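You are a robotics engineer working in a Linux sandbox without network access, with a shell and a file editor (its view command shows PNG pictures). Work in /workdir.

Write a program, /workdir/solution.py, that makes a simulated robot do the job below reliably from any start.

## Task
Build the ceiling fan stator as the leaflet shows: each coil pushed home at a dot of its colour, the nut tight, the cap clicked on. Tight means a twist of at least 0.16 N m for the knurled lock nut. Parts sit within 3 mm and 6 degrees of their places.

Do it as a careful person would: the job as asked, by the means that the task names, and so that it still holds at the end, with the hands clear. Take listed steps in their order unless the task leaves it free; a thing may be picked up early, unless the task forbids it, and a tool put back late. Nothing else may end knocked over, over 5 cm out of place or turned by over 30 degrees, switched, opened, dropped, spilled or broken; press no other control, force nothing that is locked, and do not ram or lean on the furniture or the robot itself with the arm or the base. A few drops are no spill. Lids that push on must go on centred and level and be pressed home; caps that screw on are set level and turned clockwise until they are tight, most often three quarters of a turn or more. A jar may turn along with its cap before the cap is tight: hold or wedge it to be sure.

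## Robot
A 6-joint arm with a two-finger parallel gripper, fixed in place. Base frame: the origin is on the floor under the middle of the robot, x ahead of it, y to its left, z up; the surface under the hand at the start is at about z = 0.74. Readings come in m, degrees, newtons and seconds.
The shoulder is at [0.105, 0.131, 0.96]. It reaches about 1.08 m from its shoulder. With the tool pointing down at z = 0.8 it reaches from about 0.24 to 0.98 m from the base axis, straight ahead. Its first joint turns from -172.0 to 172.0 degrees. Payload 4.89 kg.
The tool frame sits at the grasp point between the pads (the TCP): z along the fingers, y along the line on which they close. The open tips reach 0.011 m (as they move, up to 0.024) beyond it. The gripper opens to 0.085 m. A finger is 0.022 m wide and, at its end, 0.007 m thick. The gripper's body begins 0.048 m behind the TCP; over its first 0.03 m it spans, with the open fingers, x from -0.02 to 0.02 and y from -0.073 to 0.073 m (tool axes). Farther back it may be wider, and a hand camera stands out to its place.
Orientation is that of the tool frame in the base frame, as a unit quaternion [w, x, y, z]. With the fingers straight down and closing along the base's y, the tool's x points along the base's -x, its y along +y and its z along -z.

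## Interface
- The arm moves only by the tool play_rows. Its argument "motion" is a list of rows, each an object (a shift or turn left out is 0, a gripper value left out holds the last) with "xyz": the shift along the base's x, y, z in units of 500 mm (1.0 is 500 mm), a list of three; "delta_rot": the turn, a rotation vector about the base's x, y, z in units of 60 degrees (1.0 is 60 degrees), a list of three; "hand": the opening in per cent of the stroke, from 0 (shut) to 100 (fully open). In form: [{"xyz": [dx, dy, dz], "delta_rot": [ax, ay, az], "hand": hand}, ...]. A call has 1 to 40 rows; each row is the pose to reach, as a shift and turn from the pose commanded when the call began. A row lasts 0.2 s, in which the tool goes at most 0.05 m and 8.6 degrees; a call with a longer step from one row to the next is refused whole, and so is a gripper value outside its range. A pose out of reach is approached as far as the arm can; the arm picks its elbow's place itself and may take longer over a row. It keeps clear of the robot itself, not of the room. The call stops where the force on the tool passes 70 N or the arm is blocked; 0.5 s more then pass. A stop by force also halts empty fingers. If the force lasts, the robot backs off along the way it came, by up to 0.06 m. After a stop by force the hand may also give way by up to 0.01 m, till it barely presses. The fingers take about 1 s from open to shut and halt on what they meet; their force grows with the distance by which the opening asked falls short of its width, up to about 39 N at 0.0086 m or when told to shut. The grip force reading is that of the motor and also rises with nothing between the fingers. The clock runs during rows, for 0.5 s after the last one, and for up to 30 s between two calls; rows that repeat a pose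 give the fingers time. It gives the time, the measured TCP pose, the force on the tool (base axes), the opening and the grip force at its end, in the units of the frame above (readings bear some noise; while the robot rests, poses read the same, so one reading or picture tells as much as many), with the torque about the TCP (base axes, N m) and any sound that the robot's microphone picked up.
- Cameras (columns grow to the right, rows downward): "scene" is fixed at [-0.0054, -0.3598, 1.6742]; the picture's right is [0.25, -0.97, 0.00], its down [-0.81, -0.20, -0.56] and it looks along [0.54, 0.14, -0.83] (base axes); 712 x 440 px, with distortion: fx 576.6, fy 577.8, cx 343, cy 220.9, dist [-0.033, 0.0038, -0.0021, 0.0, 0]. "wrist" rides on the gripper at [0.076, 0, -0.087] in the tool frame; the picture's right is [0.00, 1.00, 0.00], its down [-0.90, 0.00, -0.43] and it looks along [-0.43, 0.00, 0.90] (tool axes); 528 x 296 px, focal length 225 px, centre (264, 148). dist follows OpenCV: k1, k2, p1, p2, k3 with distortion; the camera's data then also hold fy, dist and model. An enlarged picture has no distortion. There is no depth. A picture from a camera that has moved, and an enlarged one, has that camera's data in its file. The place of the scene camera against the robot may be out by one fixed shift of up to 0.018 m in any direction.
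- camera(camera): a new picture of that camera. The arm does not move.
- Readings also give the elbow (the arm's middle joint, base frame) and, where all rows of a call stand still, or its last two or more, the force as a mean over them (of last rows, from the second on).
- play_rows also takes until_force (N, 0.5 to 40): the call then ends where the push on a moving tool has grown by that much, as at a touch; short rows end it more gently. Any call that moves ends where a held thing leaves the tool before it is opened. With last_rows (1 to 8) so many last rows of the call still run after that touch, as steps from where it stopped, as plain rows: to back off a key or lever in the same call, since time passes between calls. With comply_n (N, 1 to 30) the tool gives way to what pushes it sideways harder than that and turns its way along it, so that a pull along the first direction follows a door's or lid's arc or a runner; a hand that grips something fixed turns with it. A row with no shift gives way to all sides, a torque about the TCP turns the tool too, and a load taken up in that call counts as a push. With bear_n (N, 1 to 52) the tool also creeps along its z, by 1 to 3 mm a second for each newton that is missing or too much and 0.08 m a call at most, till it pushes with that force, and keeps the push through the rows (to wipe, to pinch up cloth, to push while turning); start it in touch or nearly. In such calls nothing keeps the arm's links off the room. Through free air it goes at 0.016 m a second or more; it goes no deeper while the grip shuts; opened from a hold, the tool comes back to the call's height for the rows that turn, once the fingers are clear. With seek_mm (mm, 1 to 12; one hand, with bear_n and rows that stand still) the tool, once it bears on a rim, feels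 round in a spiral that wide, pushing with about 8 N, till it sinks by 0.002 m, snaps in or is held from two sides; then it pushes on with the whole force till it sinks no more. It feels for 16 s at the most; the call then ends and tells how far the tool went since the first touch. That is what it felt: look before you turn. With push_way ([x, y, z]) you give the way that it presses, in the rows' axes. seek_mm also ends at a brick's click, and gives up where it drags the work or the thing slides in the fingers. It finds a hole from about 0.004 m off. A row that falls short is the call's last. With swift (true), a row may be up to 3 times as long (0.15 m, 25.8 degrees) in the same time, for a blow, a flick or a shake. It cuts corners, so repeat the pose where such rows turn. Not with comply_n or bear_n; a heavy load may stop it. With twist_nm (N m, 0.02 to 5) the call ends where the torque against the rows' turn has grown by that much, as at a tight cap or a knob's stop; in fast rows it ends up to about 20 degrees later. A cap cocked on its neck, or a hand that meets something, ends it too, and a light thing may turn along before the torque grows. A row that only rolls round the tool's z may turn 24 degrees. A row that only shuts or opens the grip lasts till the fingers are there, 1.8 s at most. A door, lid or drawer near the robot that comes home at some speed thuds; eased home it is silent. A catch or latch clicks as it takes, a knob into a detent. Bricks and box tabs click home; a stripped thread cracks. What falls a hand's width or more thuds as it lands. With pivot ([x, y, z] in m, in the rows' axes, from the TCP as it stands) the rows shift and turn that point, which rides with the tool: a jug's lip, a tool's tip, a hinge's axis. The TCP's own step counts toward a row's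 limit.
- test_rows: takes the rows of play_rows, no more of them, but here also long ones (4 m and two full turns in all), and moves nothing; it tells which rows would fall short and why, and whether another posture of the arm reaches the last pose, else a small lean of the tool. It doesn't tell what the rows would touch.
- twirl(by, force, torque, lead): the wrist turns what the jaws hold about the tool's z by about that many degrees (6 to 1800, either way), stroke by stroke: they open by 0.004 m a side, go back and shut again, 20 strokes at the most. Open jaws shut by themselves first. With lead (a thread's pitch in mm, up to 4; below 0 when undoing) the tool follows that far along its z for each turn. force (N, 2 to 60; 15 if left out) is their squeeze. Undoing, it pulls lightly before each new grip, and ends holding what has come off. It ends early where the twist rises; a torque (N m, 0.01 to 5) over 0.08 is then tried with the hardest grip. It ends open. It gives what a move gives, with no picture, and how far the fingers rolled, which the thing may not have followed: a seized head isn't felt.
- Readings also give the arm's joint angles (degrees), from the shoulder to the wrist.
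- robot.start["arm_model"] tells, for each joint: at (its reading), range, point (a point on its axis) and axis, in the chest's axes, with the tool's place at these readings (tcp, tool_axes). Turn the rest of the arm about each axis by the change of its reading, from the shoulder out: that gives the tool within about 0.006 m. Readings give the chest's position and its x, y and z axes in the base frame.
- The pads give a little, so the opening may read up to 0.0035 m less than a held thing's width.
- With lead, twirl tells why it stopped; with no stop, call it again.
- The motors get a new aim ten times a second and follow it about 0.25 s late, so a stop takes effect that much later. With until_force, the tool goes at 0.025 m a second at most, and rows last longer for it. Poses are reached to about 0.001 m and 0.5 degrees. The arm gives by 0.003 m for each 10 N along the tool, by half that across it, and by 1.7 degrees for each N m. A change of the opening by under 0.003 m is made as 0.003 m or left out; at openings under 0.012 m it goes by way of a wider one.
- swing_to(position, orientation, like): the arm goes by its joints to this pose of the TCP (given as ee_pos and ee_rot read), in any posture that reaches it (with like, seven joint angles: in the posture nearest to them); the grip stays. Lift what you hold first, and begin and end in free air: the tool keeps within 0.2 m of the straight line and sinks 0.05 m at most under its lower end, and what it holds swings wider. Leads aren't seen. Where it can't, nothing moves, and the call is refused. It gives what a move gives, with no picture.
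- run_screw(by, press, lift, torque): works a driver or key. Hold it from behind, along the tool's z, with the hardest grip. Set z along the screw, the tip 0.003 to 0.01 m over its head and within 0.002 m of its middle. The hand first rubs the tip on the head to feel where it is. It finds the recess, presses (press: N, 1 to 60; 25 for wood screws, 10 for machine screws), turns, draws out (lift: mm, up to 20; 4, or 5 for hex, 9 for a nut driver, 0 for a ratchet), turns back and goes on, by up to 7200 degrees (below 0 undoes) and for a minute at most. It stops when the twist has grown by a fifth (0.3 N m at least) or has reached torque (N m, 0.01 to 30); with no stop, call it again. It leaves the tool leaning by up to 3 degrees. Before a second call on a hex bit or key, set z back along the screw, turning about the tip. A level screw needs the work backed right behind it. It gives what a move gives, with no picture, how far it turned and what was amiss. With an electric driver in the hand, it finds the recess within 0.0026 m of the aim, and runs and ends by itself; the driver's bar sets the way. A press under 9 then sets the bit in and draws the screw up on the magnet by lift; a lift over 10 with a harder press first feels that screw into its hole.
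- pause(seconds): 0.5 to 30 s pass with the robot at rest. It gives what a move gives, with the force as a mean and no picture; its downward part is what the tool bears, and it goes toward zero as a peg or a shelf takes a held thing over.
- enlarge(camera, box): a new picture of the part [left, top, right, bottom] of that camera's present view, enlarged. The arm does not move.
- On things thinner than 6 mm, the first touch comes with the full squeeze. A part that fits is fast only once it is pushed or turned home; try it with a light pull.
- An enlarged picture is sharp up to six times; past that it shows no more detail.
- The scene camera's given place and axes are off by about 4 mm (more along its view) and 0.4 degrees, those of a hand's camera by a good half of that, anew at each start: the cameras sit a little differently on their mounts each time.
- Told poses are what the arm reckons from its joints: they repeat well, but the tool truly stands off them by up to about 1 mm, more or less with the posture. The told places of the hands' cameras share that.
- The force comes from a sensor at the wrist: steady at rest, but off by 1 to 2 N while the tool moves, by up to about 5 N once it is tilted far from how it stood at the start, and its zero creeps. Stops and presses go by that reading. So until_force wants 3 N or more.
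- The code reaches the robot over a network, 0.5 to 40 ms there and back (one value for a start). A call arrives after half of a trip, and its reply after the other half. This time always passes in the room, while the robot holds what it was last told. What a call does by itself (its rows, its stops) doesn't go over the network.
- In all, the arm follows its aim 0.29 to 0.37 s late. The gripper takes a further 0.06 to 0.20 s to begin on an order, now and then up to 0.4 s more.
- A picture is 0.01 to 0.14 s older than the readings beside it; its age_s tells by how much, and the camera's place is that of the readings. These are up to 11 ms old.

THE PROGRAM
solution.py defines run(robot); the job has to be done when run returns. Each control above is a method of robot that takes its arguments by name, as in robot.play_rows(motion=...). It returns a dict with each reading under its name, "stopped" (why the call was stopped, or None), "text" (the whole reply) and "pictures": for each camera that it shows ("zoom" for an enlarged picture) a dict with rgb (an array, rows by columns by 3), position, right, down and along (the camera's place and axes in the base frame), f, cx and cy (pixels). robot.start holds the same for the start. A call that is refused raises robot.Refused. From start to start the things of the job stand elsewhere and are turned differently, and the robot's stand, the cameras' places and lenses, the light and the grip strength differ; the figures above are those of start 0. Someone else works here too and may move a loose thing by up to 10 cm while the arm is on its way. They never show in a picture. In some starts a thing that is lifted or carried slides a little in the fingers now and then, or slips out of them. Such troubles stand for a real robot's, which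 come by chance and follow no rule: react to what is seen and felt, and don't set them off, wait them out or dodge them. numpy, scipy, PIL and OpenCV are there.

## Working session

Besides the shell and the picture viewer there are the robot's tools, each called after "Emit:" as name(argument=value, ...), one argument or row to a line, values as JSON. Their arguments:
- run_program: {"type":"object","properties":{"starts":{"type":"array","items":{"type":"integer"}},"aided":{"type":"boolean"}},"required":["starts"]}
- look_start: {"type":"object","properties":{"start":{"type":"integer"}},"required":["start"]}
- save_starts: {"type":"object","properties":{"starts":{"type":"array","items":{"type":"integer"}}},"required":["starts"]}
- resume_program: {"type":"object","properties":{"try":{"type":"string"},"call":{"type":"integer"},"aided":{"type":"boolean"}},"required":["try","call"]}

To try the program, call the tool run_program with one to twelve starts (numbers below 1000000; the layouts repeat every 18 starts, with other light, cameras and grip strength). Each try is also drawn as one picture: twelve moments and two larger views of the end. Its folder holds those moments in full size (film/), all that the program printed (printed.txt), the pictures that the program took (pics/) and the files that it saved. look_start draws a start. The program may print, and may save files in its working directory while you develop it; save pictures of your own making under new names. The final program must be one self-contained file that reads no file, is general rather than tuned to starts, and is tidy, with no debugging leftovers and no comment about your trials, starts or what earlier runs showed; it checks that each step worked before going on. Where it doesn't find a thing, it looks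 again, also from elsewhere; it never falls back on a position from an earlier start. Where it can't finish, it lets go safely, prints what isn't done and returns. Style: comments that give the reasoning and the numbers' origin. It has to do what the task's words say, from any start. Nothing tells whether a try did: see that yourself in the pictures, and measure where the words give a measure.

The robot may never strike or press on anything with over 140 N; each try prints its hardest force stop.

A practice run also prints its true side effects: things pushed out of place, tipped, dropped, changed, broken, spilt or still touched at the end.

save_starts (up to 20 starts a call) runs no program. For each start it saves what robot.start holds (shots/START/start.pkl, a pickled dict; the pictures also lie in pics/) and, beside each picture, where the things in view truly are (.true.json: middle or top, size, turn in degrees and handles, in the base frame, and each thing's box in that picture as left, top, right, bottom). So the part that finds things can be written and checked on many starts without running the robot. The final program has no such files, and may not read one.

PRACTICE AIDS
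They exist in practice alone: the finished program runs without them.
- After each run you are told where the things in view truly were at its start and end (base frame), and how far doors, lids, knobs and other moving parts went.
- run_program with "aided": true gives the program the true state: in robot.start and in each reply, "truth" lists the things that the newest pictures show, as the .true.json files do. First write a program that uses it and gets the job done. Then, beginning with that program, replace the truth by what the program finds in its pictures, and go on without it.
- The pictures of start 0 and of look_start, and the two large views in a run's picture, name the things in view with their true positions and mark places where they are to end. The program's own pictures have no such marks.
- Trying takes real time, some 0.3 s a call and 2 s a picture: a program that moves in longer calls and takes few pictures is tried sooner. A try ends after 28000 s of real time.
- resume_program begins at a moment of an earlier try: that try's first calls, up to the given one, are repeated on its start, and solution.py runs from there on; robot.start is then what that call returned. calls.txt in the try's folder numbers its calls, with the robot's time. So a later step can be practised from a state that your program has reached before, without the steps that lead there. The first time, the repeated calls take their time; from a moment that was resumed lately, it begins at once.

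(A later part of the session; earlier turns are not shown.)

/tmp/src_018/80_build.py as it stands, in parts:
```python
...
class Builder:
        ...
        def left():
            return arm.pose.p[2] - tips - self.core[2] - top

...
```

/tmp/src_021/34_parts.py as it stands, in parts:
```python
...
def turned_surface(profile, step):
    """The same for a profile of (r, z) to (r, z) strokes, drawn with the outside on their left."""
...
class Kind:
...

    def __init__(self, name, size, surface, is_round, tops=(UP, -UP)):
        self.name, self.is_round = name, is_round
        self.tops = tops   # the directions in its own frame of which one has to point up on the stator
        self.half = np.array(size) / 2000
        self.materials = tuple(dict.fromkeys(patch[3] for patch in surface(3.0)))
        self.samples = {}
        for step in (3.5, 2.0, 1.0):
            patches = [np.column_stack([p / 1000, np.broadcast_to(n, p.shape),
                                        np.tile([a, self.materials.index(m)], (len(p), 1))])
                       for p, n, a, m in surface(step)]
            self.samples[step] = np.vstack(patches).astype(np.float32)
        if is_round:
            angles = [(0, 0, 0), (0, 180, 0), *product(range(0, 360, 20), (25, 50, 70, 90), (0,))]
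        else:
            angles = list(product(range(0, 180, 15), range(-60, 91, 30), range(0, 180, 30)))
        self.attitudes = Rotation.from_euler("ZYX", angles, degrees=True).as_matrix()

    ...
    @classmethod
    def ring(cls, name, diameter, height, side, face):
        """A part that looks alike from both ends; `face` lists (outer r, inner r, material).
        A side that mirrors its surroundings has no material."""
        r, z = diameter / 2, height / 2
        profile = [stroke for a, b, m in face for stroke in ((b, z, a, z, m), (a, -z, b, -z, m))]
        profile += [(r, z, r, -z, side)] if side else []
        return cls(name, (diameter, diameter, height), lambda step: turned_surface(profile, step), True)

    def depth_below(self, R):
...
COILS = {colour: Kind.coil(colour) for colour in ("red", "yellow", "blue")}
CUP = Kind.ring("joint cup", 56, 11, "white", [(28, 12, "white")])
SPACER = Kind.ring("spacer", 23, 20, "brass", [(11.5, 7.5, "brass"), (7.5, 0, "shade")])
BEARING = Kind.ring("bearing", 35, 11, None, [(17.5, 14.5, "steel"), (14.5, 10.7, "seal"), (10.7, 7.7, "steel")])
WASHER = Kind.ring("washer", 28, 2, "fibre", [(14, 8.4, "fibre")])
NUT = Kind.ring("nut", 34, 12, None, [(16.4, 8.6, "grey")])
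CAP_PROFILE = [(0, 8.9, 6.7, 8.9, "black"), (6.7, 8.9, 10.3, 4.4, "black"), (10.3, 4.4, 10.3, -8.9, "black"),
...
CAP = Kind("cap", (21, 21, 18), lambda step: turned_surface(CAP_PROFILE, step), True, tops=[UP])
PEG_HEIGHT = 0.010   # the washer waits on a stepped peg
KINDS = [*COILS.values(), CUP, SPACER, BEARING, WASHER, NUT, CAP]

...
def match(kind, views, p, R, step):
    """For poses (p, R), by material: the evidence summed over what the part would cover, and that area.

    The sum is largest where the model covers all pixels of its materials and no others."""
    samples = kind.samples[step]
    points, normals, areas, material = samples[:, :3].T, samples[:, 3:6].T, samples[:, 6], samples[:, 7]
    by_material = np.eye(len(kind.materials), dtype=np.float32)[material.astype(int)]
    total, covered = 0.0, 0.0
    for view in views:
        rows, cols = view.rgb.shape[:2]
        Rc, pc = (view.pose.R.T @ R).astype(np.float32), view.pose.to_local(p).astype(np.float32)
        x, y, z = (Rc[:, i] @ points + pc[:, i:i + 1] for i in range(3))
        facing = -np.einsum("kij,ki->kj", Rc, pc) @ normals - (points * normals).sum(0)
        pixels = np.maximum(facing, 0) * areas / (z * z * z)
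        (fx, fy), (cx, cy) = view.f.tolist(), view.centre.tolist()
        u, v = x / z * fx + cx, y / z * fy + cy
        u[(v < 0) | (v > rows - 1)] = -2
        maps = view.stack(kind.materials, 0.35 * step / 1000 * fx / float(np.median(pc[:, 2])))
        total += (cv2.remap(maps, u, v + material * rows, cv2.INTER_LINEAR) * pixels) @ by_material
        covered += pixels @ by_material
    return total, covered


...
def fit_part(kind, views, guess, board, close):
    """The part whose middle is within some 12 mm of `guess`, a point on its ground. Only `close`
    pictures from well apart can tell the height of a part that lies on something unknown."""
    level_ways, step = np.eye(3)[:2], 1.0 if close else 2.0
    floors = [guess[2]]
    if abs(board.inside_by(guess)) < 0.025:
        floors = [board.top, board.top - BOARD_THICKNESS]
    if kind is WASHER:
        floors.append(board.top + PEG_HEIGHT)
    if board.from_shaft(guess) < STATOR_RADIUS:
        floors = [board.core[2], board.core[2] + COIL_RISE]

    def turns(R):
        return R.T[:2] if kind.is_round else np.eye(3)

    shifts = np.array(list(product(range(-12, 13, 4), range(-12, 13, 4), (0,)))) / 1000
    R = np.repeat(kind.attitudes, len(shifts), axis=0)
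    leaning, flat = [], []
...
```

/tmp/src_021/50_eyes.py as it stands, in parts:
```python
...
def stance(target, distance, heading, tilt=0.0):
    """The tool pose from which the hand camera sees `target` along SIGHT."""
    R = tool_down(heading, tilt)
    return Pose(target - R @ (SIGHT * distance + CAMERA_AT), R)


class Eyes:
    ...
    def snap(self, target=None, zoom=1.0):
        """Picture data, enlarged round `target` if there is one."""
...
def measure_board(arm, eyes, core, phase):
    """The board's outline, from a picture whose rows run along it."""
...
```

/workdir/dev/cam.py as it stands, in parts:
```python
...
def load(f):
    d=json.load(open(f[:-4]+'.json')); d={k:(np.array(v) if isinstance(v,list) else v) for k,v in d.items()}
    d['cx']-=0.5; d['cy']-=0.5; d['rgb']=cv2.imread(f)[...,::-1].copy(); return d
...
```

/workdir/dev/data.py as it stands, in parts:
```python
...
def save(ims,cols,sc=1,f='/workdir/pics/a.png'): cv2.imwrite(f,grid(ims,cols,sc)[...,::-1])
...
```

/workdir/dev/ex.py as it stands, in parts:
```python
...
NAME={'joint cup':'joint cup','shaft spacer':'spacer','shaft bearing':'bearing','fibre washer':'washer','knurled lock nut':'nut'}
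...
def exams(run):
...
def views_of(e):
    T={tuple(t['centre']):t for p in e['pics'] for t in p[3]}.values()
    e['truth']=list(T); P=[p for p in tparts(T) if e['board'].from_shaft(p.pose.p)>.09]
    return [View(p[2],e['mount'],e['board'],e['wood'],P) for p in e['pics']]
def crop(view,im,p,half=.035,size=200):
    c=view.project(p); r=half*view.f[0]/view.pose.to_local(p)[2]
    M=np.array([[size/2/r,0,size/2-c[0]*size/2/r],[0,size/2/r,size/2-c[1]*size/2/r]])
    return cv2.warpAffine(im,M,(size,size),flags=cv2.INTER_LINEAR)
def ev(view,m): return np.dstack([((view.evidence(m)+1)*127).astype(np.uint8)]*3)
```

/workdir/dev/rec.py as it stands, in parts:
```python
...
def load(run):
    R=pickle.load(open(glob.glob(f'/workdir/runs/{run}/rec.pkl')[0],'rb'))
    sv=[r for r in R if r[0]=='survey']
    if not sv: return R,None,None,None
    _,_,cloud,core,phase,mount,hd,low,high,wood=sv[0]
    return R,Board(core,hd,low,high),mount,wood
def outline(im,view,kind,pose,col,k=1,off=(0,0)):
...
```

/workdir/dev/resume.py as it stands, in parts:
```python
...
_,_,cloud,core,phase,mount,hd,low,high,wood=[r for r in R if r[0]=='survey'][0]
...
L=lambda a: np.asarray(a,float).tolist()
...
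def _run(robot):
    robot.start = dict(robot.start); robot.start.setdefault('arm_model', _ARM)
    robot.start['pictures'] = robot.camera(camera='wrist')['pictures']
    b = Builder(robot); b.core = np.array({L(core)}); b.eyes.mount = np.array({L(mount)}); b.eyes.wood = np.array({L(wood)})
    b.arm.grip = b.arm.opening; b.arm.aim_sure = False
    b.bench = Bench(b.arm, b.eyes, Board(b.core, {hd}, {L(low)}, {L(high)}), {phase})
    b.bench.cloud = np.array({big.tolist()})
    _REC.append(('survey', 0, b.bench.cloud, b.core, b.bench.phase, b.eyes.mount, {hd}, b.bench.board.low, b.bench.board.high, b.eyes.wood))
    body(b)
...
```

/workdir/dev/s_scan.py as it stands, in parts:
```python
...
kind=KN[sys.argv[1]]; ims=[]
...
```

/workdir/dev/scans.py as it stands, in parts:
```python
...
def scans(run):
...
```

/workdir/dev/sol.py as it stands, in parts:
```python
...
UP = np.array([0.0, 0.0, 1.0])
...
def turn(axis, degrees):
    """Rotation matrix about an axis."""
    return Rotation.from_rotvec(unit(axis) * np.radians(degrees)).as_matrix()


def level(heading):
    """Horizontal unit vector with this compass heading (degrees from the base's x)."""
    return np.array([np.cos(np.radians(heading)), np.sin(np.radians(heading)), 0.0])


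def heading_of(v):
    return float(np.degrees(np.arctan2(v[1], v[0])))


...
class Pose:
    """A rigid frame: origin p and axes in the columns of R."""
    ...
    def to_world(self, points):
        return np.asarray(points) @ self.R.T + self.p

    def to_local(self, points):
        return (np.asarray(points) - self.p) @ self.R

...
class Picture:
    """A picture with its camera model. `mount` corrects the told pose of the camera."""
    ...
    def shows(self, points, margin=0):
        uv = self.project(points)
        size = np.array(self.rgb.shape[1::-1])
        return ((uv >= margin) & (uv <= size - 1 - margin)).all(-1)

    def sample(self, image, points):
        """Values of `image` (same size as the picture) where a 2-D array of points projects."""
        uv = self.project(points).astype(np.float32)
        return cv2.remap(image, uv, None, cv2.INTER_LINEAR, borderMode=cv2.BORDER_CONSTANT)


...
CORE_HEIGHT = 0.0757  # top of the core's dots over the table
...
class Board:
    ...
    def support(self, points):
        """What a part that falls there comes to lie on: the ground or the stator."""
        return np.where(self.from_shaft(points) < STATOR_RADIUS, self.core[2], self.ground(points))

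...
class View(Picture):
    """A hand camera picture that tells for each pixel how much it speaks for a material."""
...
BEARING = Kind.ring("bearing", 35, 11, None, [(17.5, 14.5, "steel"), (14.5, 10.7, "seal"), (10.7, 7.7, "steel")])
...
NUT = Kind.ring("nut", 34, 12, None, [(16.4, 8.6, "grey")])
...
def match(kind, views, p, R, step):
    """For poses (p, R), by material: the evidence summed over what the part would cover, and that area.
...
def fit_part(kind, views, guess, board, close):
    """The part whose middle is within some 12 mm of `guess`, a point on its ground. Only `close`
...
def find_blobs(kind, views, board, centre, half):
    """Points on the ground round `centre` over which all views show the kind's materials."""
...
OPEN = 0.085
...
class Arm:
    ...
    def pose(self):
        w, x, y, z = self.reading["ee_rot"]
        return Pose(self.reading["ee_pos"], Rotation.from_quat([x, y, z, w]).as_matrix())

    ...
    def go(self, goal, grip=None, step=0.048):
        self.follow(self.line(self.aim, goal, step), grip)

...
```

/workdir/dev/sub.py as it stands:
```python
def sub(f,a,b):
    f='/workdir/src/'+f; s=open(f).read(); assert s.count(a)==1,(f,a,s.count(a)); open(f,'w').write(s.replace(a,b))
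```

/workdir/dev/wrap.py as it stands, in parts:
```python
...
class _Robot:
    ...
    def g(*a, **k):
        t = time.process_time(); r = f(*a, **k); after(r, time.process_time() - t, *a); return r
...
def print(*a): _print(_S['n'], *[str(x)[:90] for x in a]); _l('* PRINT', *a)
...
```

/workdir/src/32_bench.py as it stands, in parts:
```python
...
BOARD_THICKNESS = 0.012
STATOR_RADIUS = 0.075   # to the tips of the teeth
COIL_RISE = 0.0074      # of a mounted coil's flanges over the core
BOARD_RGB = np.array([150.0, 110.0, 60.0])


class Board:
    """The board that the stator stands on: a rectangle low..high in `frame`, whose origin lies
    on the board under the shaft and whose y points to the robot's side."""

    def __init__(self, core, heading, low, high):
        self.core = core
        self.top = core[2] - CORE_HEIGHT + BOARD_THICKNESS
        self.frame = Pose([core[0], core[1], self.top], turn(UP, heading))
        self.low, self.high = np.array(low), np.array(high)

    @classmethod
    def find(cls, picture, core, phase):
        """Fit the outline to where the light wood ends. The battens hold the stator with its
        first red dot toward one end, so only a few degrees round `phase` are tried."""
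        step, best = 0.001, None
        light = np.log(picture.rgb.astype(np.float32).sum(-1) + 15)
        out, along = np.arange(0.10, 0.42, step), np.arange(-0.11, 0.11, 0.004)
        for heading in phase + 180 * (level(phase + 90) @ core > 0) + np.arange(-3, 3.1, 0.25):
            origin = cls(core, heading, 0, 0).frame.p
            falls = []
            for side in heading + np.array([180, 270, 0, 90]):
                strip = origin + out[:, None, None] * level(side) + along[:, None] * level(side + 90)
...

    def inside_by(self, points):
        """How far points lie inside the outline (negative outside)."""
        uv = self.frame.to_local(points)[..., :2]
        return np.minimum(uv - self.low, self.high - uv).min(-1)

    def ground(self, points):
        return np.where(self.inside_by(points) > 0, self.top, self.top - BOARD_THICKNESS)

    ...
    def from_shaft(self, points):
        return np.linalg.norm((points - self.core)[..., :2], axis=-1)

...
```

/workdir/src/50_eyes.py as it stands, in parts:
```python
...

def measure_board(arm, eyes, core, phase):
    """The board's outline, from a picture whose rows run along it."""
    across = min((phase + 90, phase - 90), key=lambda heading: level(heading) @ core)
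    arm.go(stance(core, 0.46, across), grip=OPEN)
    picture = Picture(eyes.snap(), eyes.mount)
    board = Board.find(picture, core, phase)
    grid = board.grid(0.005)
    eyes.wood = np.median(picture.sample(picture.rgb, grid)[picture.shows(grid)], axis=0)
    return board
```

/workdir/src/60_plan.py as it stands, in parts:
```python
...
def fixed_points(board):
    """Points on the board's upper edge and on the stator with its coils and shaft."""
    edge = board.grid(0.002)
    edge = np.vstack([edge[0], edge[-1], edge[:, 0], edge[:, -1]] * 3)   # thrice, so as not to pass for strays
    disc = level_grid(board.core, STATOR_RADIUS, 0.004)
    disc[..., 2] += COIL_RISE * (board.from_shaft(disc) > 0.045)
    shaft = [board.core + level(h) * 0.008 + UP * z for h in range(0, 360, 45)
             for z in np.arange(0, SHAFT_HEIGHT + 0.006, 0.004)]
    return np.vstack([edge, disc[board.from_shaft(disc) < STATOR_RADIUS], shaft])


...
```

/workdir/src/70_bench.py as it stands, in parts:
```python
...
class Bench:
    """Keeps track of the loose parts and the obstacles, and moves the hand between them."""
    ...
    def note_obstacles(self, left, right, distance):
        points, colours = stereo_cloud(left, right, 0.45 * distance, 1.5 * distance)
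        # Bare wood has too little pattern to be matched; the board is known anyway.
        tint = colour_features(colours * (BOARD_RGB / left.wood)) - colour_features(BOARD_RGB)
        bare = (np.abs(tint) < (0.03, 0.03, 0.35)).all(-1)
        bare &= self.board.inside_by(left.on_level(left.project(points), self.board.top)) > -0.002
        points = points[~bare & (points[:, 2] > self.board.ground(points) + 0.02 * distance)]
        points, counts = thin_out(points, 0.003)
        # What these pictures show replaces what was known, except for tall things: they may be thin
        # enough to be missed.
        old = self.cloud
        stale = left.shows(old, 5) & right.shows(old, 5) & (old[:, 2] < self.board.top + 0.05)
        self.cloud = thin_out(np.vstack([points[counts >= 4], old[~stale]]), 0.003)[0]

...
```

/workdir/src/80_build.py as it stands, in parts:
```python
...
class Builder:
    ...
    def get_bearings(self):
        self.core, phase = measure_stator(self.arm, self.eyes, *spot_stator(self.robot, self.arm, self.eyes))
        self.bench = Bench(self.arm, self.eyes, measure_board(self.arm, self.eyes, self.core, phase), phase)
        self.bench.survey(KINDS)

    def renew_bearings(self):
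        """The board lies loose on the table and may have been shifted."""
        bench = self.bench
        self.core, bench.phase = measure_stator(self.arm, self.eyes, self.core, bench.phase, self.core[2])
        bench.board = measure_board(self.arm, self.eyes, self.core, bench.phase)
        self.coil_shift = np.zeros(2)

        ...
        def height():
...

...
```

```bash
cd /workdir && for s in 70 68; do echo == $s; n=$(grep -n 'does not go onto its tooth' runs/024_start$s/log.txt | head -1 | cut -d: -f1); head -$n runs/024_start$s/log.txt | tac | sed '/^\* examine/q' | tac | cut -c1-190 | sed 's/the force on the tool changed.*//' | grep -v enlarge | head -26; done
```

```text
== 70
* examine yellow coil [0.772, -0.131, 0.766] tilt 0 yaw 102 q 0.71 rest 1 -> yellow coil [0.772, -0.132, 0.766] tilt 0 yaw 101 q 0.68 rest 1 [('yellow coil', [-0.0, 0.3, 0.1], -78.0, 0)] 1.2
* pick yellow coil final True tilt -0 w 22.0 open 34.0 gap 8.8 skew 0 lean 0 then -0 roll 58
#214 364.4 play_ 12  [0.772, -0.1316, 0.9254] [-0.9, -0.1, 0.1] -0.01 0.0344 0.1 
#215 366.2 play_ 6  [0.7723, -0.132, 0.8196] [-0.6, 0.6, 0.2] 0.03 0.0344 0.1 
#216 368.3 play_ 7 {'until_force': 5} [0.7722, -0.1318, 0.7841] [-0.3, 0.7, -0.7] 0.02 0.0344 0.2 
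#217 369.8 play_ 1  [0.7722, -0.1317, 0.7841] [-0.3, 0.9, -0.5] 0.02 0.0221 45.1 
* load yellow coil 1.0 [([-0.2, -0.3, -0.1], 0)]
#219 371.4 play_ 4  [0.7721, -0.1316, 0.8194] [-0.8, 0.5, -0.9] -0.01 0.0221 44.9 
#220 373.0 play_ 4  [0.7718, -0.132, 0.8709] [-0.7, 0.6, -0.8] -0.01 0.0221 45.0 
#221 375.6 play_ 10  [0.5864, -0.1635, 0.871] [0.3, 0.6, -1.1] 0.01 0.0221 45.0 
#222 377.1 play_ 4  [0.5867, -0.1633, 0.827] [-0.5, 1.0, -0.2] 0.02 0.0221 45.0 
* load yellow coil 9.6 [([-0.0, 0.2, 9.8], 6)]
#224 378.6 play_ 4  [0.6022, -0.1784, 0.8359] [-0.8, -0.1, 0.1] 0.0 0.0221 44.5 
#225 380.7 play_ 8 {'until_force': 9} [0.6046, -0.1801, 0.8369] [-1.0, 1.2, 1.8] -0.01 0.0221 44.9 ['stopped in row 8: 
#226 381.9 play_ 3  [0.6021, -0.1783, 0.835] [-0.4, 0.4, -0.5] 0.0 0.0221 45.0 
#227 383.2 play_ 3  [0.6021, -0.1783, 0.8361] [-0.8, 0.1, -1.0] 0.01 0.0221 44.6 
* load yellow coil 1.4 [([0.3, 0.1, 1.3], 5)]
#229 384.5 play_ 3  [0.602, -0.1783, 0.8369] [-0.7, 0.6, -1.3] 0.0 0.0221 44.3 
#230 386.8 play_ 8 {'until_force': 9} [0.6067, -0.1831, 0.8374] [-0.5, 0.5, -0.5] 0.0 0.0221 44.6 
#231 388.6 play_ 5 {'until_force': 9} [0.6113, -0.1873, 0.8374] [-1.1, 1.0, -0.2] 0.01 0.0221 44.8 ['stopped in row 5: 
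#232 390.1 play_ 4  [0.6028, -0.1784, 0.8371] [-1.3, 0.6, -0.7] 0.0 0.0221 44.8 
#233 391.3 play_ 3  [0.6014, -0.1778, 0.8371] [-0.9, 0.1, -0.9] 0.0 0.0221 45.1 
#234 392.6 play_ 3  [0.6015, -0.1777, 0.8353] [-1.0, 0.6, -1.0] 0.02 0.0221 44.6 
#235 394.8 play_ 8 {'until_force': 9} [0.6032, -0.179, 0.8348] [-0.7, 0.4, -1.0] 0.02 0.0221 44.3 ['stopped in row 8: 
#236 396.0 play_ 3  [0.6019, -0.1783, 0.8346] [-0.2, 0.6, -0.3] 0.0 0.0221 44.3 
#237 397.3 play_ 3  [0.6028, -0.178, 0.8346] [-0.3, -0.1, -0.5] -0.01 0.0221 44.9 
== 68
* examine blue coil [0.698, -0.031, 0.765] tilt 0 yaw 117 q 1.00 rest 1 -> blue coil [0.698, -0.031, 0.766] tilt 0 yaw 117 q 0.63 rest 1 [('blue coil', [-0.1, 0.4, -0.1], -62.0, 180)] 1.3s
* pick blue coil final True tilt -0 w 22.0 open 34.0 gap 7.1 skew 0 lean 0 then -0 roll 48
#592 976.6 play_ 10  [0.6976, -0.0308, 0.9256] [0.3, -0.5, 0.2] -0.02 0.0346 0.0 
#593 978.5 play_ 6  [0.6976, -0.0305, 0.8194] [0.0, -0.7, 0.5] 0.0 0.0346 0.1 
#594 980.5 play_ 7 {'until_force': 5} [0.6979, -0.0305, 0.7841] [0.4, -0.2, 0.9] 0.0 0.0346 0.2 
#595 981.9 play_ 1  [0.6979, -0.0305, 0.7842] [0.4, -0.2, 1.1] 0.02 0.022 37.9 
* load blue coil 1.0 [([-0.5, -0.2, -0.0], 180)]
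#597 983.5 play_ 4  [0.6977, -0.0307, 0.819] [-0.1, -0.1, 0.2] -0.03 0.022 37.4 
#598 984.8 play_ 3  [0.6977, -0.0305, 0.8275] [0.0, -0.2, -0.4] -0.03 0.022 37.8 
#599 988.4 play_ 15  [0.6995, -0.2832, 0.8277] [-0.1, -0.3, 0.2] -0.03 0.022 37.8 
#600 989.6 play_ 3  [0.6995, -0.2831, 0.8277] [0.0, -0.1, 0.2] -0.04 0.022 37.2 
* load blue coil 7.0 [([-0.6, -0.2, 15.5], 161)]
#602 991.1 play_ 4  [0.6807, -0.2877, 0.8333] [9.6, 1.5, -0.9] -0.06 0.022 37.4 
#603 992.7 play_ 8 {'until_force': 9} [0.6807, -0.2877, 0.8335] [1.7, 0.0, 0.4] -0.02 0.022 37.8 ['stopped in row 5: 
#604 993.9 play_ 3  [0.6811, -0.2877, 0.8333] [10.4, 3.1, -1.7] -0.06 0.022 37.8 
#605 995.1 play_ 3  [0.6809, -0.2876, 0.8335] [14.4, 3.2, -1.7] -0.05 0.022 38.5 
* load blue coil 7.2 [([-1.0, 0.2, 9.3], 161)]
#607 996.4 play_ 3  [0.6808, -0.2875, 0.8338] [15.6, 2.9, -3.3] -0.05 0.022 37.9 
#608 998.0 play_ 8 {'until_force': 9} [0.6808, -0.2878, 0.8339] [3.6, 0.6, 0.5] -0.02 0.022 37.3 ['stopped in row 5: 
#609 999.2 play_ 3  [0.6812, -0.2882, 0.8347] [9.0, 3.3, -2.2] -0.1 0.022 38.0 
#610 1000.5 play_ 3  [0.6807, -0.288, 0.8349] [15.1, 3.2, -1.3] -0.07 0.022 37.8 
#611 1001.7 play_ 3  [0.6807, -0.288, 0.8346] [14.1, 3.7, 4.1] -0.09 0.022 37.8 
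#612 1003.2 play_ 8 {'until_force': 9} [0.6809, -0.2884, 0.8339] [3.6, 0.5, 1.1] -0.04 0.022 37.7 ['stopped in row 5: 
#613 1004.4 play_ 3  [0.681, -0.2884, 0.8321] [8.8, 1.6, 2.7] 0.04 0.022 37.5 
#614 1005.6 play_ 3  [0.6805, -0.2882, 0.832] [15.7, 0.3, 1.4] -0.02 0.022 38.0 
#615 1006.8 play_ 3  [0.6805, -0.2882, 0.8319] [15.0, 3.1, 0.1] 0.07 0.022 37.8 
```

```bash
cd /workdir && cat > /tmp/v2.py <<'E'
import sys; sys.path.insert(0,'/workdir/dev')
from ex import *
R,board,mount,wood=load('025_start61'); P=[r for r in R if r[0]=='pic']
ims=[P[i][2]['rgb'] for i in (2,4,7,9)]
e=exams('025_start61')[0]; ims+= [P[-3][2]['rgb'], P[-8][2]['rgb']]
save(ims,2,1.25)
E
python3 /tmp/v2.py
```

```text
(no output)
```

View /workdir/pics/a.png

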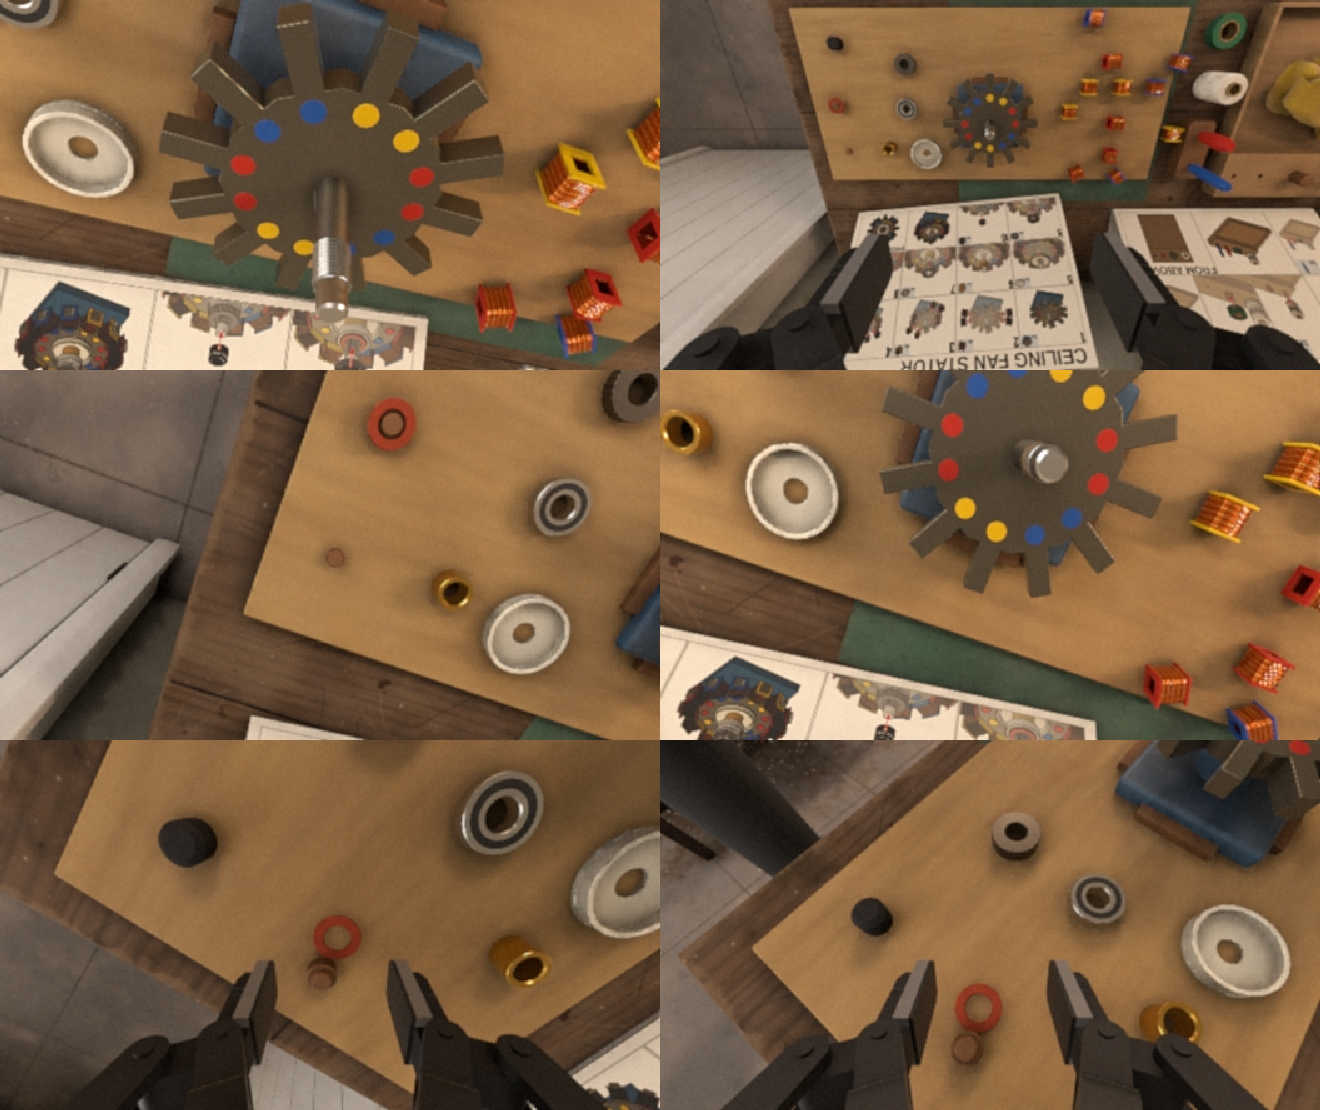

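```bash
cd /workdir && cat > /tmp/v3.py <<'E'
import sys; sys.path.insert(0,'/workdir/dev')
from ex import *
ims=[]
for f in sorted(glob.glob('/workdir/runs/024*/rec.pkl')):
    run=f.split('/')[-2]; R,board,mount,wood=load(run); P=[r for r in R if r[0]=='pic']; cloud=[r for r in R if r[0]=='survey'][0][2]
    u,v=np.meshgrid(np.arange(-.33,-.18,.0005),np.arange(.06,-.14,-.0005)); G=board.frame.to_world(np.dstack([u,v,u*0+.01]))
    pics=[Picture(p[2],mount) for p in P[5:17]]; pic=max(pics,key=lambda p:p.shows(G[::20,::20]).sum())
    im=pic.sample(pic.rgb,G).copy(); L=board.frame.to_local(cloud)
    for a,b,c in L[L[:,2]>.003]: cv2.circle(im,(int((a+.33)/.0005),int((.06-b)/.0005)),1,(0,255,0),-1)
    for a,b in ((-.265,.02),(-.245,-.07)): cv2.drawMarker(im,(int((a+.33)/.0005),int((.06-b)/.0005)),(0,0,255),0,10)
    ims.append(im)
save(ims,6,.75)
E
python3 /tmp/v3.py
```

```text
(no output)
```

View /workdir/pics/a.png

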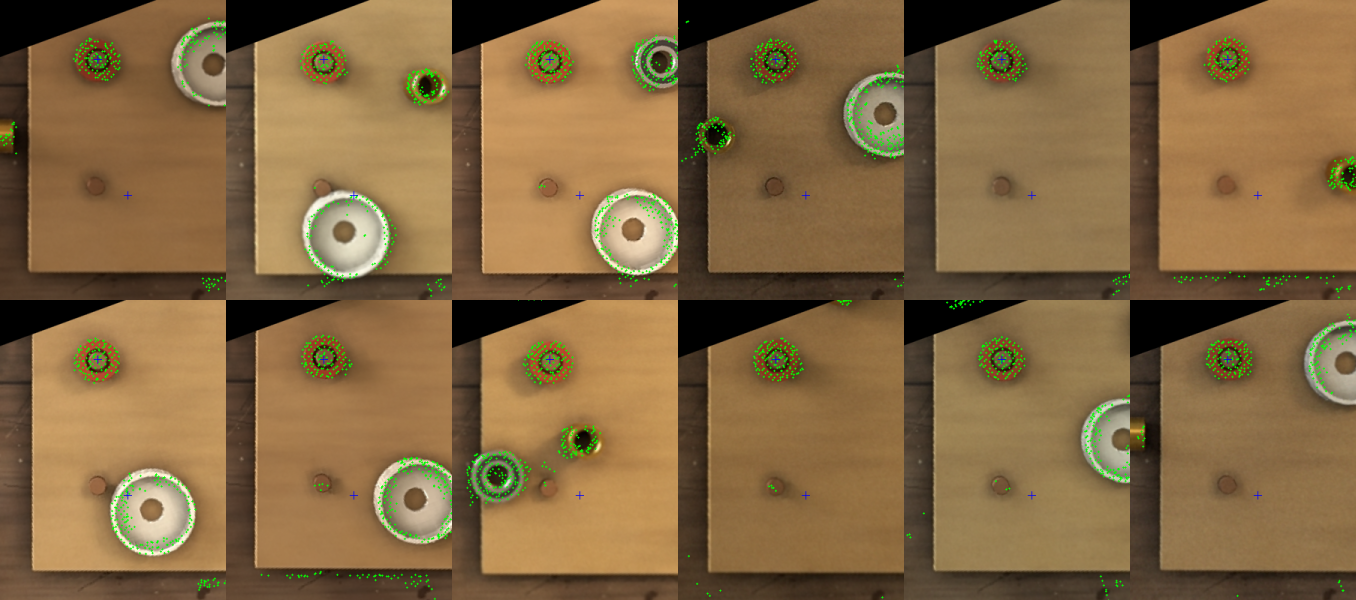

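```bash
cd /workdir && rm -rf /tmp/src_024 && cp -r src /tmp/src_024 && cat dev/sub.py && cat > /tmp/e1.py <<'E'
import sys; sys.path.insert(0,'/workdir/dev')
from sub import sub
s=open('/workdir/src/32_bench.py').read()
a,b=s.index('class Board:'),s.index('    def inside_by')
s=s[:a]+'''class Board:
    """The board that the stator stands on: a rectangle low..high in `frame`, whose origin lies on
    the board under the shaft and whose y points to the robot's side. Battens hold the stator with
    its first red dot toward one end, so the stator tells where the board is, and more finely than
    the board's own edges would."""
    low, high = np.array([-0.31, -0.125]), np.array([0.31, 0.165])

    def __init__(self, core, phase):
        self.core = core
        self.top = core[2] - CORE_HEIGHT + BOARD_THICKNESS
        self.frame = Pose([core[0], core[1], self.top], turn(UP, phase + 180 * (level(phase + 90) @ core > 0)))
        self.pegs = self.frame.to_world(np.array([[-0.265, 0.019, PEG_HEIGHT], [-0.265, -0.064, PEG_HEIGHT]]))

'''+s[b:]
s=s.replace('''BOARD_RGB =''','''PEG_HEIGHT = 0.010      # of the step on which the washer waits, and of a spare peg
BOARD_RGB =''',1)
s=s.replace('''    def ground(self''','''    def drawn_in(self, point, by):
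        """The nearest point at the same height that lies this far inside the outline."""
        local = self.frame.to_local(point)
        return self.frame.to_world(np.r_[local[:2].clip(self.low + by, self.high - by), local[2]])

    def ground(self''',1)
open('/workdir/src/32_bench.py','w').write(s)

sub('34_parts.py','PEG_HEIGHT = 0.010   # the washer waits on a stepped peg\n','')
sub('34_parts.py','''    if kind is WASHER:
        floors.append(board.top + PEG_HEIGHT)
''','''    if kind is WASHER and np.linalg.norm((board.pegs - guess)[:, :2], axis=1).min() < 0.014:
        floors = [board.top + PEG_HEIGHT]
''')
# shiny parts
sub('34_parts.py','''    def __init__(self, name, size, surface, is_round, tops=(UP, -UP)):
        self.name, self.is_round = name, is_round
''','''    def __init__(self, name, size, surface, is_round, tops=(UP, -UP), shiny=False):
        self.name, self.is_round, self.shiny = name, is_round, shiny
''')
sub('34_parts.py','''    def ring(cls, name, diameter, height, side, face):
        """A part that looks alike from both ends; `face` lists (outer r, inner r, material).
        A side that mirrors its surroundings has no material."""
        r, z = diameter / 2, height / 2
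        profile = [stroke for a, b, m in face for stroke in ((b, z, a, z, m), (a, -z, b, -z, m))]
        profile += [(r, z, r, -z, side)] if side else []
        return cls(name, (diameter, diameter, height), lambda step: turned_surface(profile, step), True)
''','''    def ring(cls, name, diameter, height, face, shiny=False):
        """A part that looks alike from both ends. `face` lists (outer r, inner r, material); the first
        material is also that of the side."""
        r, z = diameter / 2, height / 2
        profile = [stroke for a, b, m in face for stroke in ((b, z, a, z, m), (a, -z, b, -z, m))]
        profile.append((r, z, r, -z, face[0][2]))
        return cls(name, (diameter, diameter, height), lambda step: turned_surface(profile, step), True, shiny=shiny)
''')
sub('34_parts.py','56, 11, "white", [','56, 11, [')
sub('34_parts.py','23, 20, "brass", [','23, 20, [')
sub('34_parts.py','35, 11, None, [(17.5, 14.5, "steel"), (14.5, 10.7, "seal"), (10.7, 7.7, "steel")])','35, 11, [(17.5, 14.5, "steel"), (14.5, 10.7, "seal"), (10.7, 7.7, "steel")], shiny=True)')
sub('34_parts.py','28, 2, "fibre", [','28, 2, [')
sub('34_parts.py','34, 12, None, [(16.4, 8.6, "grey")])','34, 12, [(16.4, 8.6, "grey")], shiny=True)')
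sub('34_parts.py','''    total, covered = 0.0, 0.0
''','''    if kind.shiny:   # metal shows its own colour only where it faces up; elsewhere it mirrors the wood
        areas = areas * (R[:, 2].astype(np.float32) @ normals > 0.6)
    total, covered = 0.0, 0.0
''')
s=open('/workdir/src/50_eyes.py').read()
a=s.index('def measure_board')
s=s[:a]+'''def measure_wood(arm, eyes, board):
    """The board's colour in this light, from a picture whose rows run along it."""
    arm.go(stance(board.core, 0.46, heading_of(board.frame.R[:, 1])), grip=OPEN)
    picture, grid = Picture(eyes.snap(), eyes.mount), board.grid(0.005)
    eyes.wood = np.median(picture.sample(picture.rgb, grid)[picture.shows(grid)], axis=0)


'''
open('/workdir/src/50_eyes.py','w').write(s)
sub('80_build.py','''        self.bench = Bench(self.arm, self.eyes, measure_board(self.arm, self.eyes, self.core, phase), phase)
''','''        self.bench = Bench(self.arm, self.eyes, Board(self.core, phase), phase)
        measure_wood(self.arm, self.eyes, self.bench.board)
''')
sub('80_build.py','measure_board(self.arm, self.eyes, self.core, bench.phase)','Board(self.core, bench.phase)')
sub('60_plan.py','''    """Points on the board's upper edge and on the stator with its coils and shaft."""''','''    """Points on the board's upper edge, on its pegs, and on the stator with its coils and shaft."""''')
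sub('60_plan.py','''    return np.vstack([edge, disc[board.from_shaft(disc) < STATOR_RADIUS], shaft])''','''    pegs = [peg + level(h) * 0.007 + UP * z for peg in board.pegs for h in range(0, 360, 30) for z in (-0.004, 0.002)]
    return np.vstack([edge, disc[board.from_shaft(disc) < STATOR_RADIUS], shaft, pegs])''')
sub('70_bench.py','''        # Bare wood has too little''','''        # The millimetre by which the arm errs between the pictures puts all depths off by 2 per cent.
        # That shows in the ground's height.
        over = points[:, 2] - self.board.ground(points)
        error = np.median(np.r_[over[np.abs(over) < 0.05 * distance], np.zeros(100)])
        points += (points - left.pose.p) * error / (left.pose.p[2] - self.board.top)
        # Bare wood has too little''')
# dev tools
import re
for f in ('/workdir/dev/rec.py',):
    t=open(f).read().replace('Board(core,hd,low,high)','Board(core,phase)'); open(f,'w').write(t)
t=open('/workdir/dev/resume.py').read().replace('Board(b.core, {hd}, {L(low)}, {L(high)})','Board(b.core, {phase})'); open('/workdir/dev/resume.py','w').write(t)
E
python3 /tmp/e1.py && ./build.sh dev && cat dev/t_exam.py dev/s_exam.py dev/t_survey.py dev/t_scan.py dev/s_scan.py dev/scans.py
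```

```text
def sub(f,a,b):
    f='/workdir/src/'+f; s=open(f).read(); assert s.count(a)==1,(f,a,s.count(a)); open(f,'w').write(s.replace(a,b))
# refit all recorded close looks;  prints error vs truth and quality
import os; os.environ['OMP_NUM_THREADS']='1'; os.environ['OPENBLAS_NUM_THREADS']='1'
import sys; sys.path.insert(0,'/workdir/dev')
from ex import *
from multiprocessing import Pool
cv2.setNumThreads(1)
def one(run):
    out=[]; seen=[]
    for e in exams(run):
        key=(e['kind'].name,tuple((e['guess']*100).round()))
        if key in seen: continue
        seen.append(key)
        V=views_of(e); k=e['kind']; b=e['board']
        g=e['res'][0] if e['res'] else e['guess']
        part=fit_part(k,V,np.r_[g[:2],b.support(g)],b,True)
        T=[t for t in e['truth'] if NAME.get(t['name'],t['name'])==k.name and np.linalg.norm(part.pose.p-t['centre'])<.03]
        t=T[0] if T else None
        out.append((run,e['n'],k.name,part.pose.p,part.pose.R,part.quality,part.resting,t,b.from_shaft(part.pose.p),e['res'] and e['res'][2]))
    return out
if __name__=='__main__':
    runs=sorted(r.split('/')[-2] for pat in sys.argv[1:] for r in glob.glob(f'/workdir/runs/{pat}/rec.pkl'))
    O=sum(Pool(2).map(one,runs,1),[]); pickle.dump(O,open('/tmp/exam.pkl','wb'))
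import pickle,numpy as np
O=pickle.load(open('/tmp/exam.pkl','rb')); K={}
for run,n,name,p,R,q,rest,t,r,old in O:
    if t and r>.08:
        d=(p-t['centre'])*1000; yaw=np.degrees(np.arctan2(R[1,0],R[0,0]))
        dy=(yaw-t['yaw']+90)%180-90 if 'coil' in name and t['tilt']%180==0 else 0
        K.setdefault(name,[]).append((q,np.hypot(*d[:2]),abs(d[2]),abs(dy)))
        if np.hypot(*d[:2])>2.2 or abs(d[2])>1.2 or abs(dy)>3 or q<.42 or (t['tilt']%90==0)!=rest: print('ODD',run,n,name,d.round(1),round(dy,1),round(q,2),rest,t['tilt'])
    else: print('  other',run,n,name,p.round(3),'r %.3f'%r,round(q,2),old and round(old,2))
for k,v in K.items(): v=np.array(v); print(k,len(v),'q',np.percentile(v[:,0],[0,10,50]).round(2),'err',np.median(v[:,1:],0).round(1),v[:,1:].max(0).round(1))
# replay the first survey for some kinds: true qualities and false positives (before any rivalry)
import sys; sys.path.insert(0,'/workdir/dev')
from scans import *
from t_scan import truths, KS
import multiprocessing as mp
def one(run):
    try: S,board,mount,wood,sv=scans(run)
    except Exception: return run,None
    T=truths(run); found=[]
    for pair in S:
        if pair[0][1]>sv: break
        V=[View(p[2],mount,board,wood,[]) for p in pair]
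        target=V[0].on_level(np.array([264.,148]),board.top)
        for kind in KS:
            for guess in find_blobs(kind,V,board,target,.26)[:12]:
                if board.inside_by(guess)>-.16 and all(v.shows(guess,10) for v in V):
                    pt=fit_part(kind,V,guess,board,False)
                    if board.from_shaft(pt.pose.p)<.012: continue
                    on=[n for n,(at,_) in T.items() if np.linalg.norm((at-pt.pose.p)[:2])<.012]
                    found.append((kind.name,round(pt.quality,2),on[0] if on else None,round(float(board.inside_by(pt.pose.p)),3),pair[0][1],pt.pose.p.round(3).tolist()))
    return run,(found,list(T))
if __name__=='__main__':
    runs=sorted(p.split('/')[-2] for p in glob.glob('/workdir/runs/*/rec.pkl'))
    with mp.Pool(2) as P: out=[o for o in P.map(one,runs,1) if o[1]]
    sh=lambda r:r[1:].replace('_start','_')
    for kind in KS:
        k=kind.name
        L=sorted((max([f[1] for f in F if f[0]==k and f[2]==k],default=-1),sh(run)) for run,(F,T) in out if k in T)
        print(k,len(L),'median %.2f'%np.median([l[0] for l in L]),L[:8])
        X=sorted([(f[1],f[2],f[3],sh(run)) for run,(F,T) in out for f in F if f[0]==k and f[2]!=k and k in T and f[1]>MAYBE],key=lambda x:-x[0])
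        print('    false >maybe',len(X),'>sure',sum(x[0]>SURE for x in X),X[:7])
    pickle.dump(out,open('/tmp/survey.pkl','wb'))
# quality of the true rings in the first survey of each recorded run
import sys; sys.path.insert(0,'/workdir/dev')
from scans import *
import os, multiprocessing as mp
cv2.setNumThreads(1)
KS=[KN[k] for k in sys.argv[1].split(',')]
def truths(run):
    import re
    R,board,mount,wood=load(run); out={}
    for r in R:
        if r[0]=='pic':
            for t in r[3]:
                n=NAME.get(t['name'],t['name'])
                if n in KN and KN[n].is_round and n not in out: out[n]=(np.array(t['centre']),t['tilt'])
        if r[0]=='survey': break
    # what truth does not list: from the first good examine
    for r in R:
        if r[0]=='examine' and KN[r[2]].is_round and r[2] not in out and r[4] is not None: out[r[2]]=(r[4][0],-1)
    return out
def one(run):
    try: S,board,mount,wood,sv=scans(run)
    except Exception: return run,None
    T=truths(run); res={}
    for pair in S:
        if pair[0][1]>sv: break
        V=None
        for kind in KS:
            if kind.name not in T: continue
            at,tilt=T[kind.name]
            if not all(Picture(p[2],mount).shows(at,20) for p in pair): continue
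            V=V or [View(p[2],mount,board,wood,[]) for p in pair]
            bl=find_blobs(kind,V,board,np.r_[at[:2],board.top],.26)[:12]
            d=np.linalg.norm((bl-at)[:,:2],axis=1) if len(bl) else np.array([9])
            ok=d.min()<.016
            pt=fit_part(kind,V,bl[d.argmin()] if ok else np.r_[at[:2],board.support(at)],board,False)
            res.setdefault(kind.name,[]).append((round(pt.quality,2) if ok else -round(pt.quality,2)-1,tilt,pair[0][1]))
    return run,res
if __name__=='__main__':
    runs=sorted(p.split('/')[-2] for p in glob.glob('/workdir/runs/*/rec.pkl'))
    if len(sys.argv)>2: runs=[r for r in runs if any(a in r for a in sys.argv[2].split(','))]
    with mp.Pool(2) as P: out=P.map(one,runs,1)
    for kind in KS:
        L=sorted((max(res[kind.name]),run) for run,res in out if res and kind.name in res)
        print(kind.name,len(L),'median %.2f'%np.median([l[0][0] for l in L]),[(r[1:].replace('_start','_'),q[0],q[1]) for q,r in L[:9]])
import sys; sys.path.insert(0,'/workdir/dev')
from scans import *
sys.argv=[sys.argv[0]]+sys.argv[1:]
from t_scan import truths
kind=KN[sys.argv[1]]; ims=[]
for run in sys.argv[2:]:
    run='0'+run.replace('_','_start'); S,board,mount,wood,sv=scans(run); at=truths(run)[kind.name][0]
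    best=max((p for p in S if p[0][1]<sv),key=lambda pair:-np.linalg.norm(Picture(pair[0][2],mount).project(at)-(264,148)))
    v=View(best[0][2],mount,board,wood,[])
    norm=np.clip(v.rgb*(BOARD_RGB/v.wood),0,255).astype(np.uint8)
    ims.append(np.vstack([crop(v,v.rgb,at,.03,130),crop(v,norm,at,.03,130)]+[crop(v,ev(v,m),at,.03,130) for m in kind.materials]))
    print(run,v.wood.round())
save(ims,len(ims))
# scans(run) -> list of (n, [pic records]) for every scan pair; true_rings(run) -> first true places
import sys; sys.path.insert(0,'/workdir/dev')
from ex import *
def scans(run):
    R,board,mount,wood=load(run)
    P=[r for r in R if r[0]=='pic']; f0=min(p[2]['f'] for p in P)
    S=[p for p in P if abs(p[2]['f']/f0-1.85)<.02]
    out=[];i=0
    while i+1<len(S):
        if S[i+1][1]-S[i][1]<=4: out.append(S[i:i+2]); i+=2
        else: i+=1
    sv=[r for r in R if r[0]=='survey'][0][1]
    return out,board,mount,wood,sv
```

```bash
cd /workdir; export OMP_NUM_THREADS=1; cat > /tmp/x1.py <<'E'
import sys; sys.path.insert(0,'/workdir/dev')
from ex import *
import multiprocessing as mp
cv2.setNumThreads(1)
def one(run):
    out=[]
    for e in exams(run):
        k=e['kind']
        if k not in (BEARING,NUT): continue
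        V=views_of(e); b=e['board']; g=e['res'][0] if e['res'] else e['guess']
        part=fit_part(k,V,np.r_[g[:2],b.support(g)],b,True)
        T=[t for t in e['truth'] if NAME.get(t['name'],t['name'])==k.name and np.linalg.norm(part.pose.p-t['centre'])<.03]
        out.append((run,e['n'],k.name,round(part.quality,2),e['res'] and round(e['res'][2],2),part.resting,round(np.degrees(np.arccos(abs(part.pose.R[2,2])-1e-9))),T and (np.round((part.pose.p-T[0]['centre'])*1000,1).tolist(),T[0]['tilt']),part.pose.p.round(3).tolist(),round(float(b.from_shaft(part.pose.p)),3)))
    return out
if __name__=='__main__':
    runs=sorted(p.split('/')[-2] for p in glob.glob('/workdir/runs/0[12][8914]*/rec.pkl') if '014' not in p and '011' not in p)
    O=sum(mp.Pool(2).map(one,runs,1),[])
    good=[o for o in O if o[4] and o[5] and o[6]==0 and o[3]>.5]
    for k in ('bearing','nut'): print(k,np.percentile([o[3] for o in good if o[2]==k],[0,10,50]),np.percentile([o[4] for o in good if o[2]==k],[0,10,50]))
    for o in O:
        if o not in good and (o[3]>.25 or o[4] or o[7]): print(*o)
E
time python3 /tmp/x1.py; time python3 dev/t_survey.py "bearing,nut"
```

```text
bearing [0.64  0.843 0.89 ] [0.46  0.826 0.915]
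nut [0.71 0.75 0.78] [0.53  0.537 0.58 ]
018_start52 596 bearing 0.65 0.52 False 35 ([-0.4, 0.9, 0.2], 36) [0.366, -0.388, 0.754] 0.333
018_start52 621 bearing 0.7 0.53 False 29 ([-0.4, 0.5, 0.1], 31) [0.363, -0.388, 0.753] 0.336
019_start2 629 bearing 0.39 None True 0 ([-0.4, 2.8, 1.3], 0) [0.607, -0.288, 0.758] 0.126
019_start3 587 bearing 0.84 0.85 False 23 ([0.4, -0.3, -0.2], 155) [0.601, -0.333, 0.764] 0.136
019_start4 749 nut 0.45 0.55 True 0 [] [0.411, -0.46, 0.758] 0.198
021_start56 678 nut 0.36 None False 58 [] [0.861, -0.309, 0.781] 0.191
024_start52 569 bearing 0.65 0.65 False 35 ([-0.3, 0.1, 0.3], 37) [0.366, -0.388, 0.754] 0.333
024_start52 589 bearing 0.81 0.8 False 29 ([-0.2, 1.1, 0.0], 31) [0.451, -0.426, 0.765] 0.283
024_start70 709 bearing 0.37 0.41 False 35 ([0.5, 0.8, 0.6], 36) [0.367, -0.388, 0.755] 0.333
024_start70 727 bearing 0.36 0.4 False 35 ([0.6, 0.7, 0.5], 36) [0.367, -0.388, 0.755] 0.333
024_start70 759 bearing 0.35 None True 90 ([-0.2, 0.0, 0.6], 90) [0.365, -0.387, 0.758] 0.334
024_start70 770 bearing 0.41 None True 90 ([0.5, 0.4, 0.6], 90) [0.366, -0.387, 0.758] 0.333
024_start70 932 bearing 0.39 None True 90 ([1.1, 0.3, 0.6], 90) [0.366, -0.387, 0.758] 0.332
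bearing 67 median 0.77 [(-1, '15_4'), (-1, '24_70'), (0.27, '21_70'), (0.45, '17_16'), (0.47, '24_52'), (0.5, '18_52'), (0.63, '21_66'), (0.63, '24_66')]
    false >maybe 76 >sure 11 [(0.43, None, 0.061, '17_3'), (0.42, None, 0.062, '17_6'), (0.39, None, 0.064, '24_60'), (0.38, None, 0.074, '25_61'), (0.37, None, 0.074, '24_61'), (0.35, None, 0.062, '18_24'), (0.35, None, 0.054, '19_13')]
nut 37 median 0.74 [(0.67, '21_56'), (0.68, '19_15'), (0.7, '18_28'), (0.71, '17_0'), (0.71, '18_23'), (0.71, '19_0'), (0.71, '24_56'), (0.72, '18_37')]
    false >maybe 112 >sure 14 [(0.42, None, -0.116, '21_64'), (0.41, None, -0.084, '17_13'), (0.41, None, -0.084, '19_13'), (0.38, None, -0.079, '19_15'), (0.38, None, -0.107, '19_8'), (0.36, 'bearing', 0.145, '24_68'), (0.35, 'bearing', 0.144, '21_68')]
real	0m25.338s
user	0m37.187s
sys	0m6.065s

real	2m45.943s
user	5m16.326s
sys	0m9.181s
```

```bash
cd /workdir && export OMP_NUM_THREADS=1; cat > /tmp/x2.py <<'E'
import sys; sys.path.insert(0,'/workdir/dev')
from scans import *
at=np.array([.366,-.388,.754]); ims=[]
for run in ('024_start70','021_start70','024_start52'):
    S,board,mount,wood,sv=scans(run)
    for pair in S:
        if pair[0][1]>sv: break
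        if not all(Picture(p[2],mount).shows(at,10) for p in pair): continue
        V=[View(p[2],mount,board,wood,[]) for p in pair]
        bl=find_blobs(BEARING,V,board,np.r_[at[:2],board.top],.26); d=np.linalg.norm((bl-at)[:,:2],axis=1)
        print(run,pair[0][1],'blob rank',d.argmin(),len(bl),round(d.min(),4))
        for g in (bl[d.argmin()],np.r_[at[:2],board.support(at)]):
            pt=fit_part(BEARING,V,g,board,False); ev_,cov=[x[0] for x in match(BEARING,V,pt.pose.p[None],pt.pose.R[None],1.0)]
            print('   ',pt.pose.p.round(4),round(pt.quality,2),pt.resting,round(np.degrees(np.arccos(abs(pt.pose.R[2,2])-1e-9))),(ev_/cov).round(2))
        for v in V[:1]: ims+=[crop(v,outline(v.rgb.copy(),v,BEARING,pt.pose,(0,255,0)),at,.05,220),crop(v,ev(v,'steel'),at,.05,220),crop(v,ev(v,'seal'),at,.05,220)]
save(ims,6)
E
python3 /tmp/x2.py
```

```text
024_start70 18 blob rank 7 9 0.0057
    [ 0.367 -0.387  0.755] 0.27 False 37 [ 0.47 -0.03]
    [ 0.367 -0.387  0.755] 0.27 False 37 [ 0.47 -0.03]
021_start70 18 blob rank 7 8 0.0057
    [ 0.3667 -0.3871  0.755 ] 0.27 False 37 [ 0.44 -0.01]
    [ 0.3667 -0.3871  0.755 ] 0.27 False 37 [ 0.44 -0.01]
024_start52 18 blob rank 4 8 0.0
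    [ 0.3662 -0.3873  0.7543] 0.47 False 36 [0.57 0.31]
    [ 0.3662 -0.3873  0.7543] 0.47 False 36 [0.57 0.31]
```

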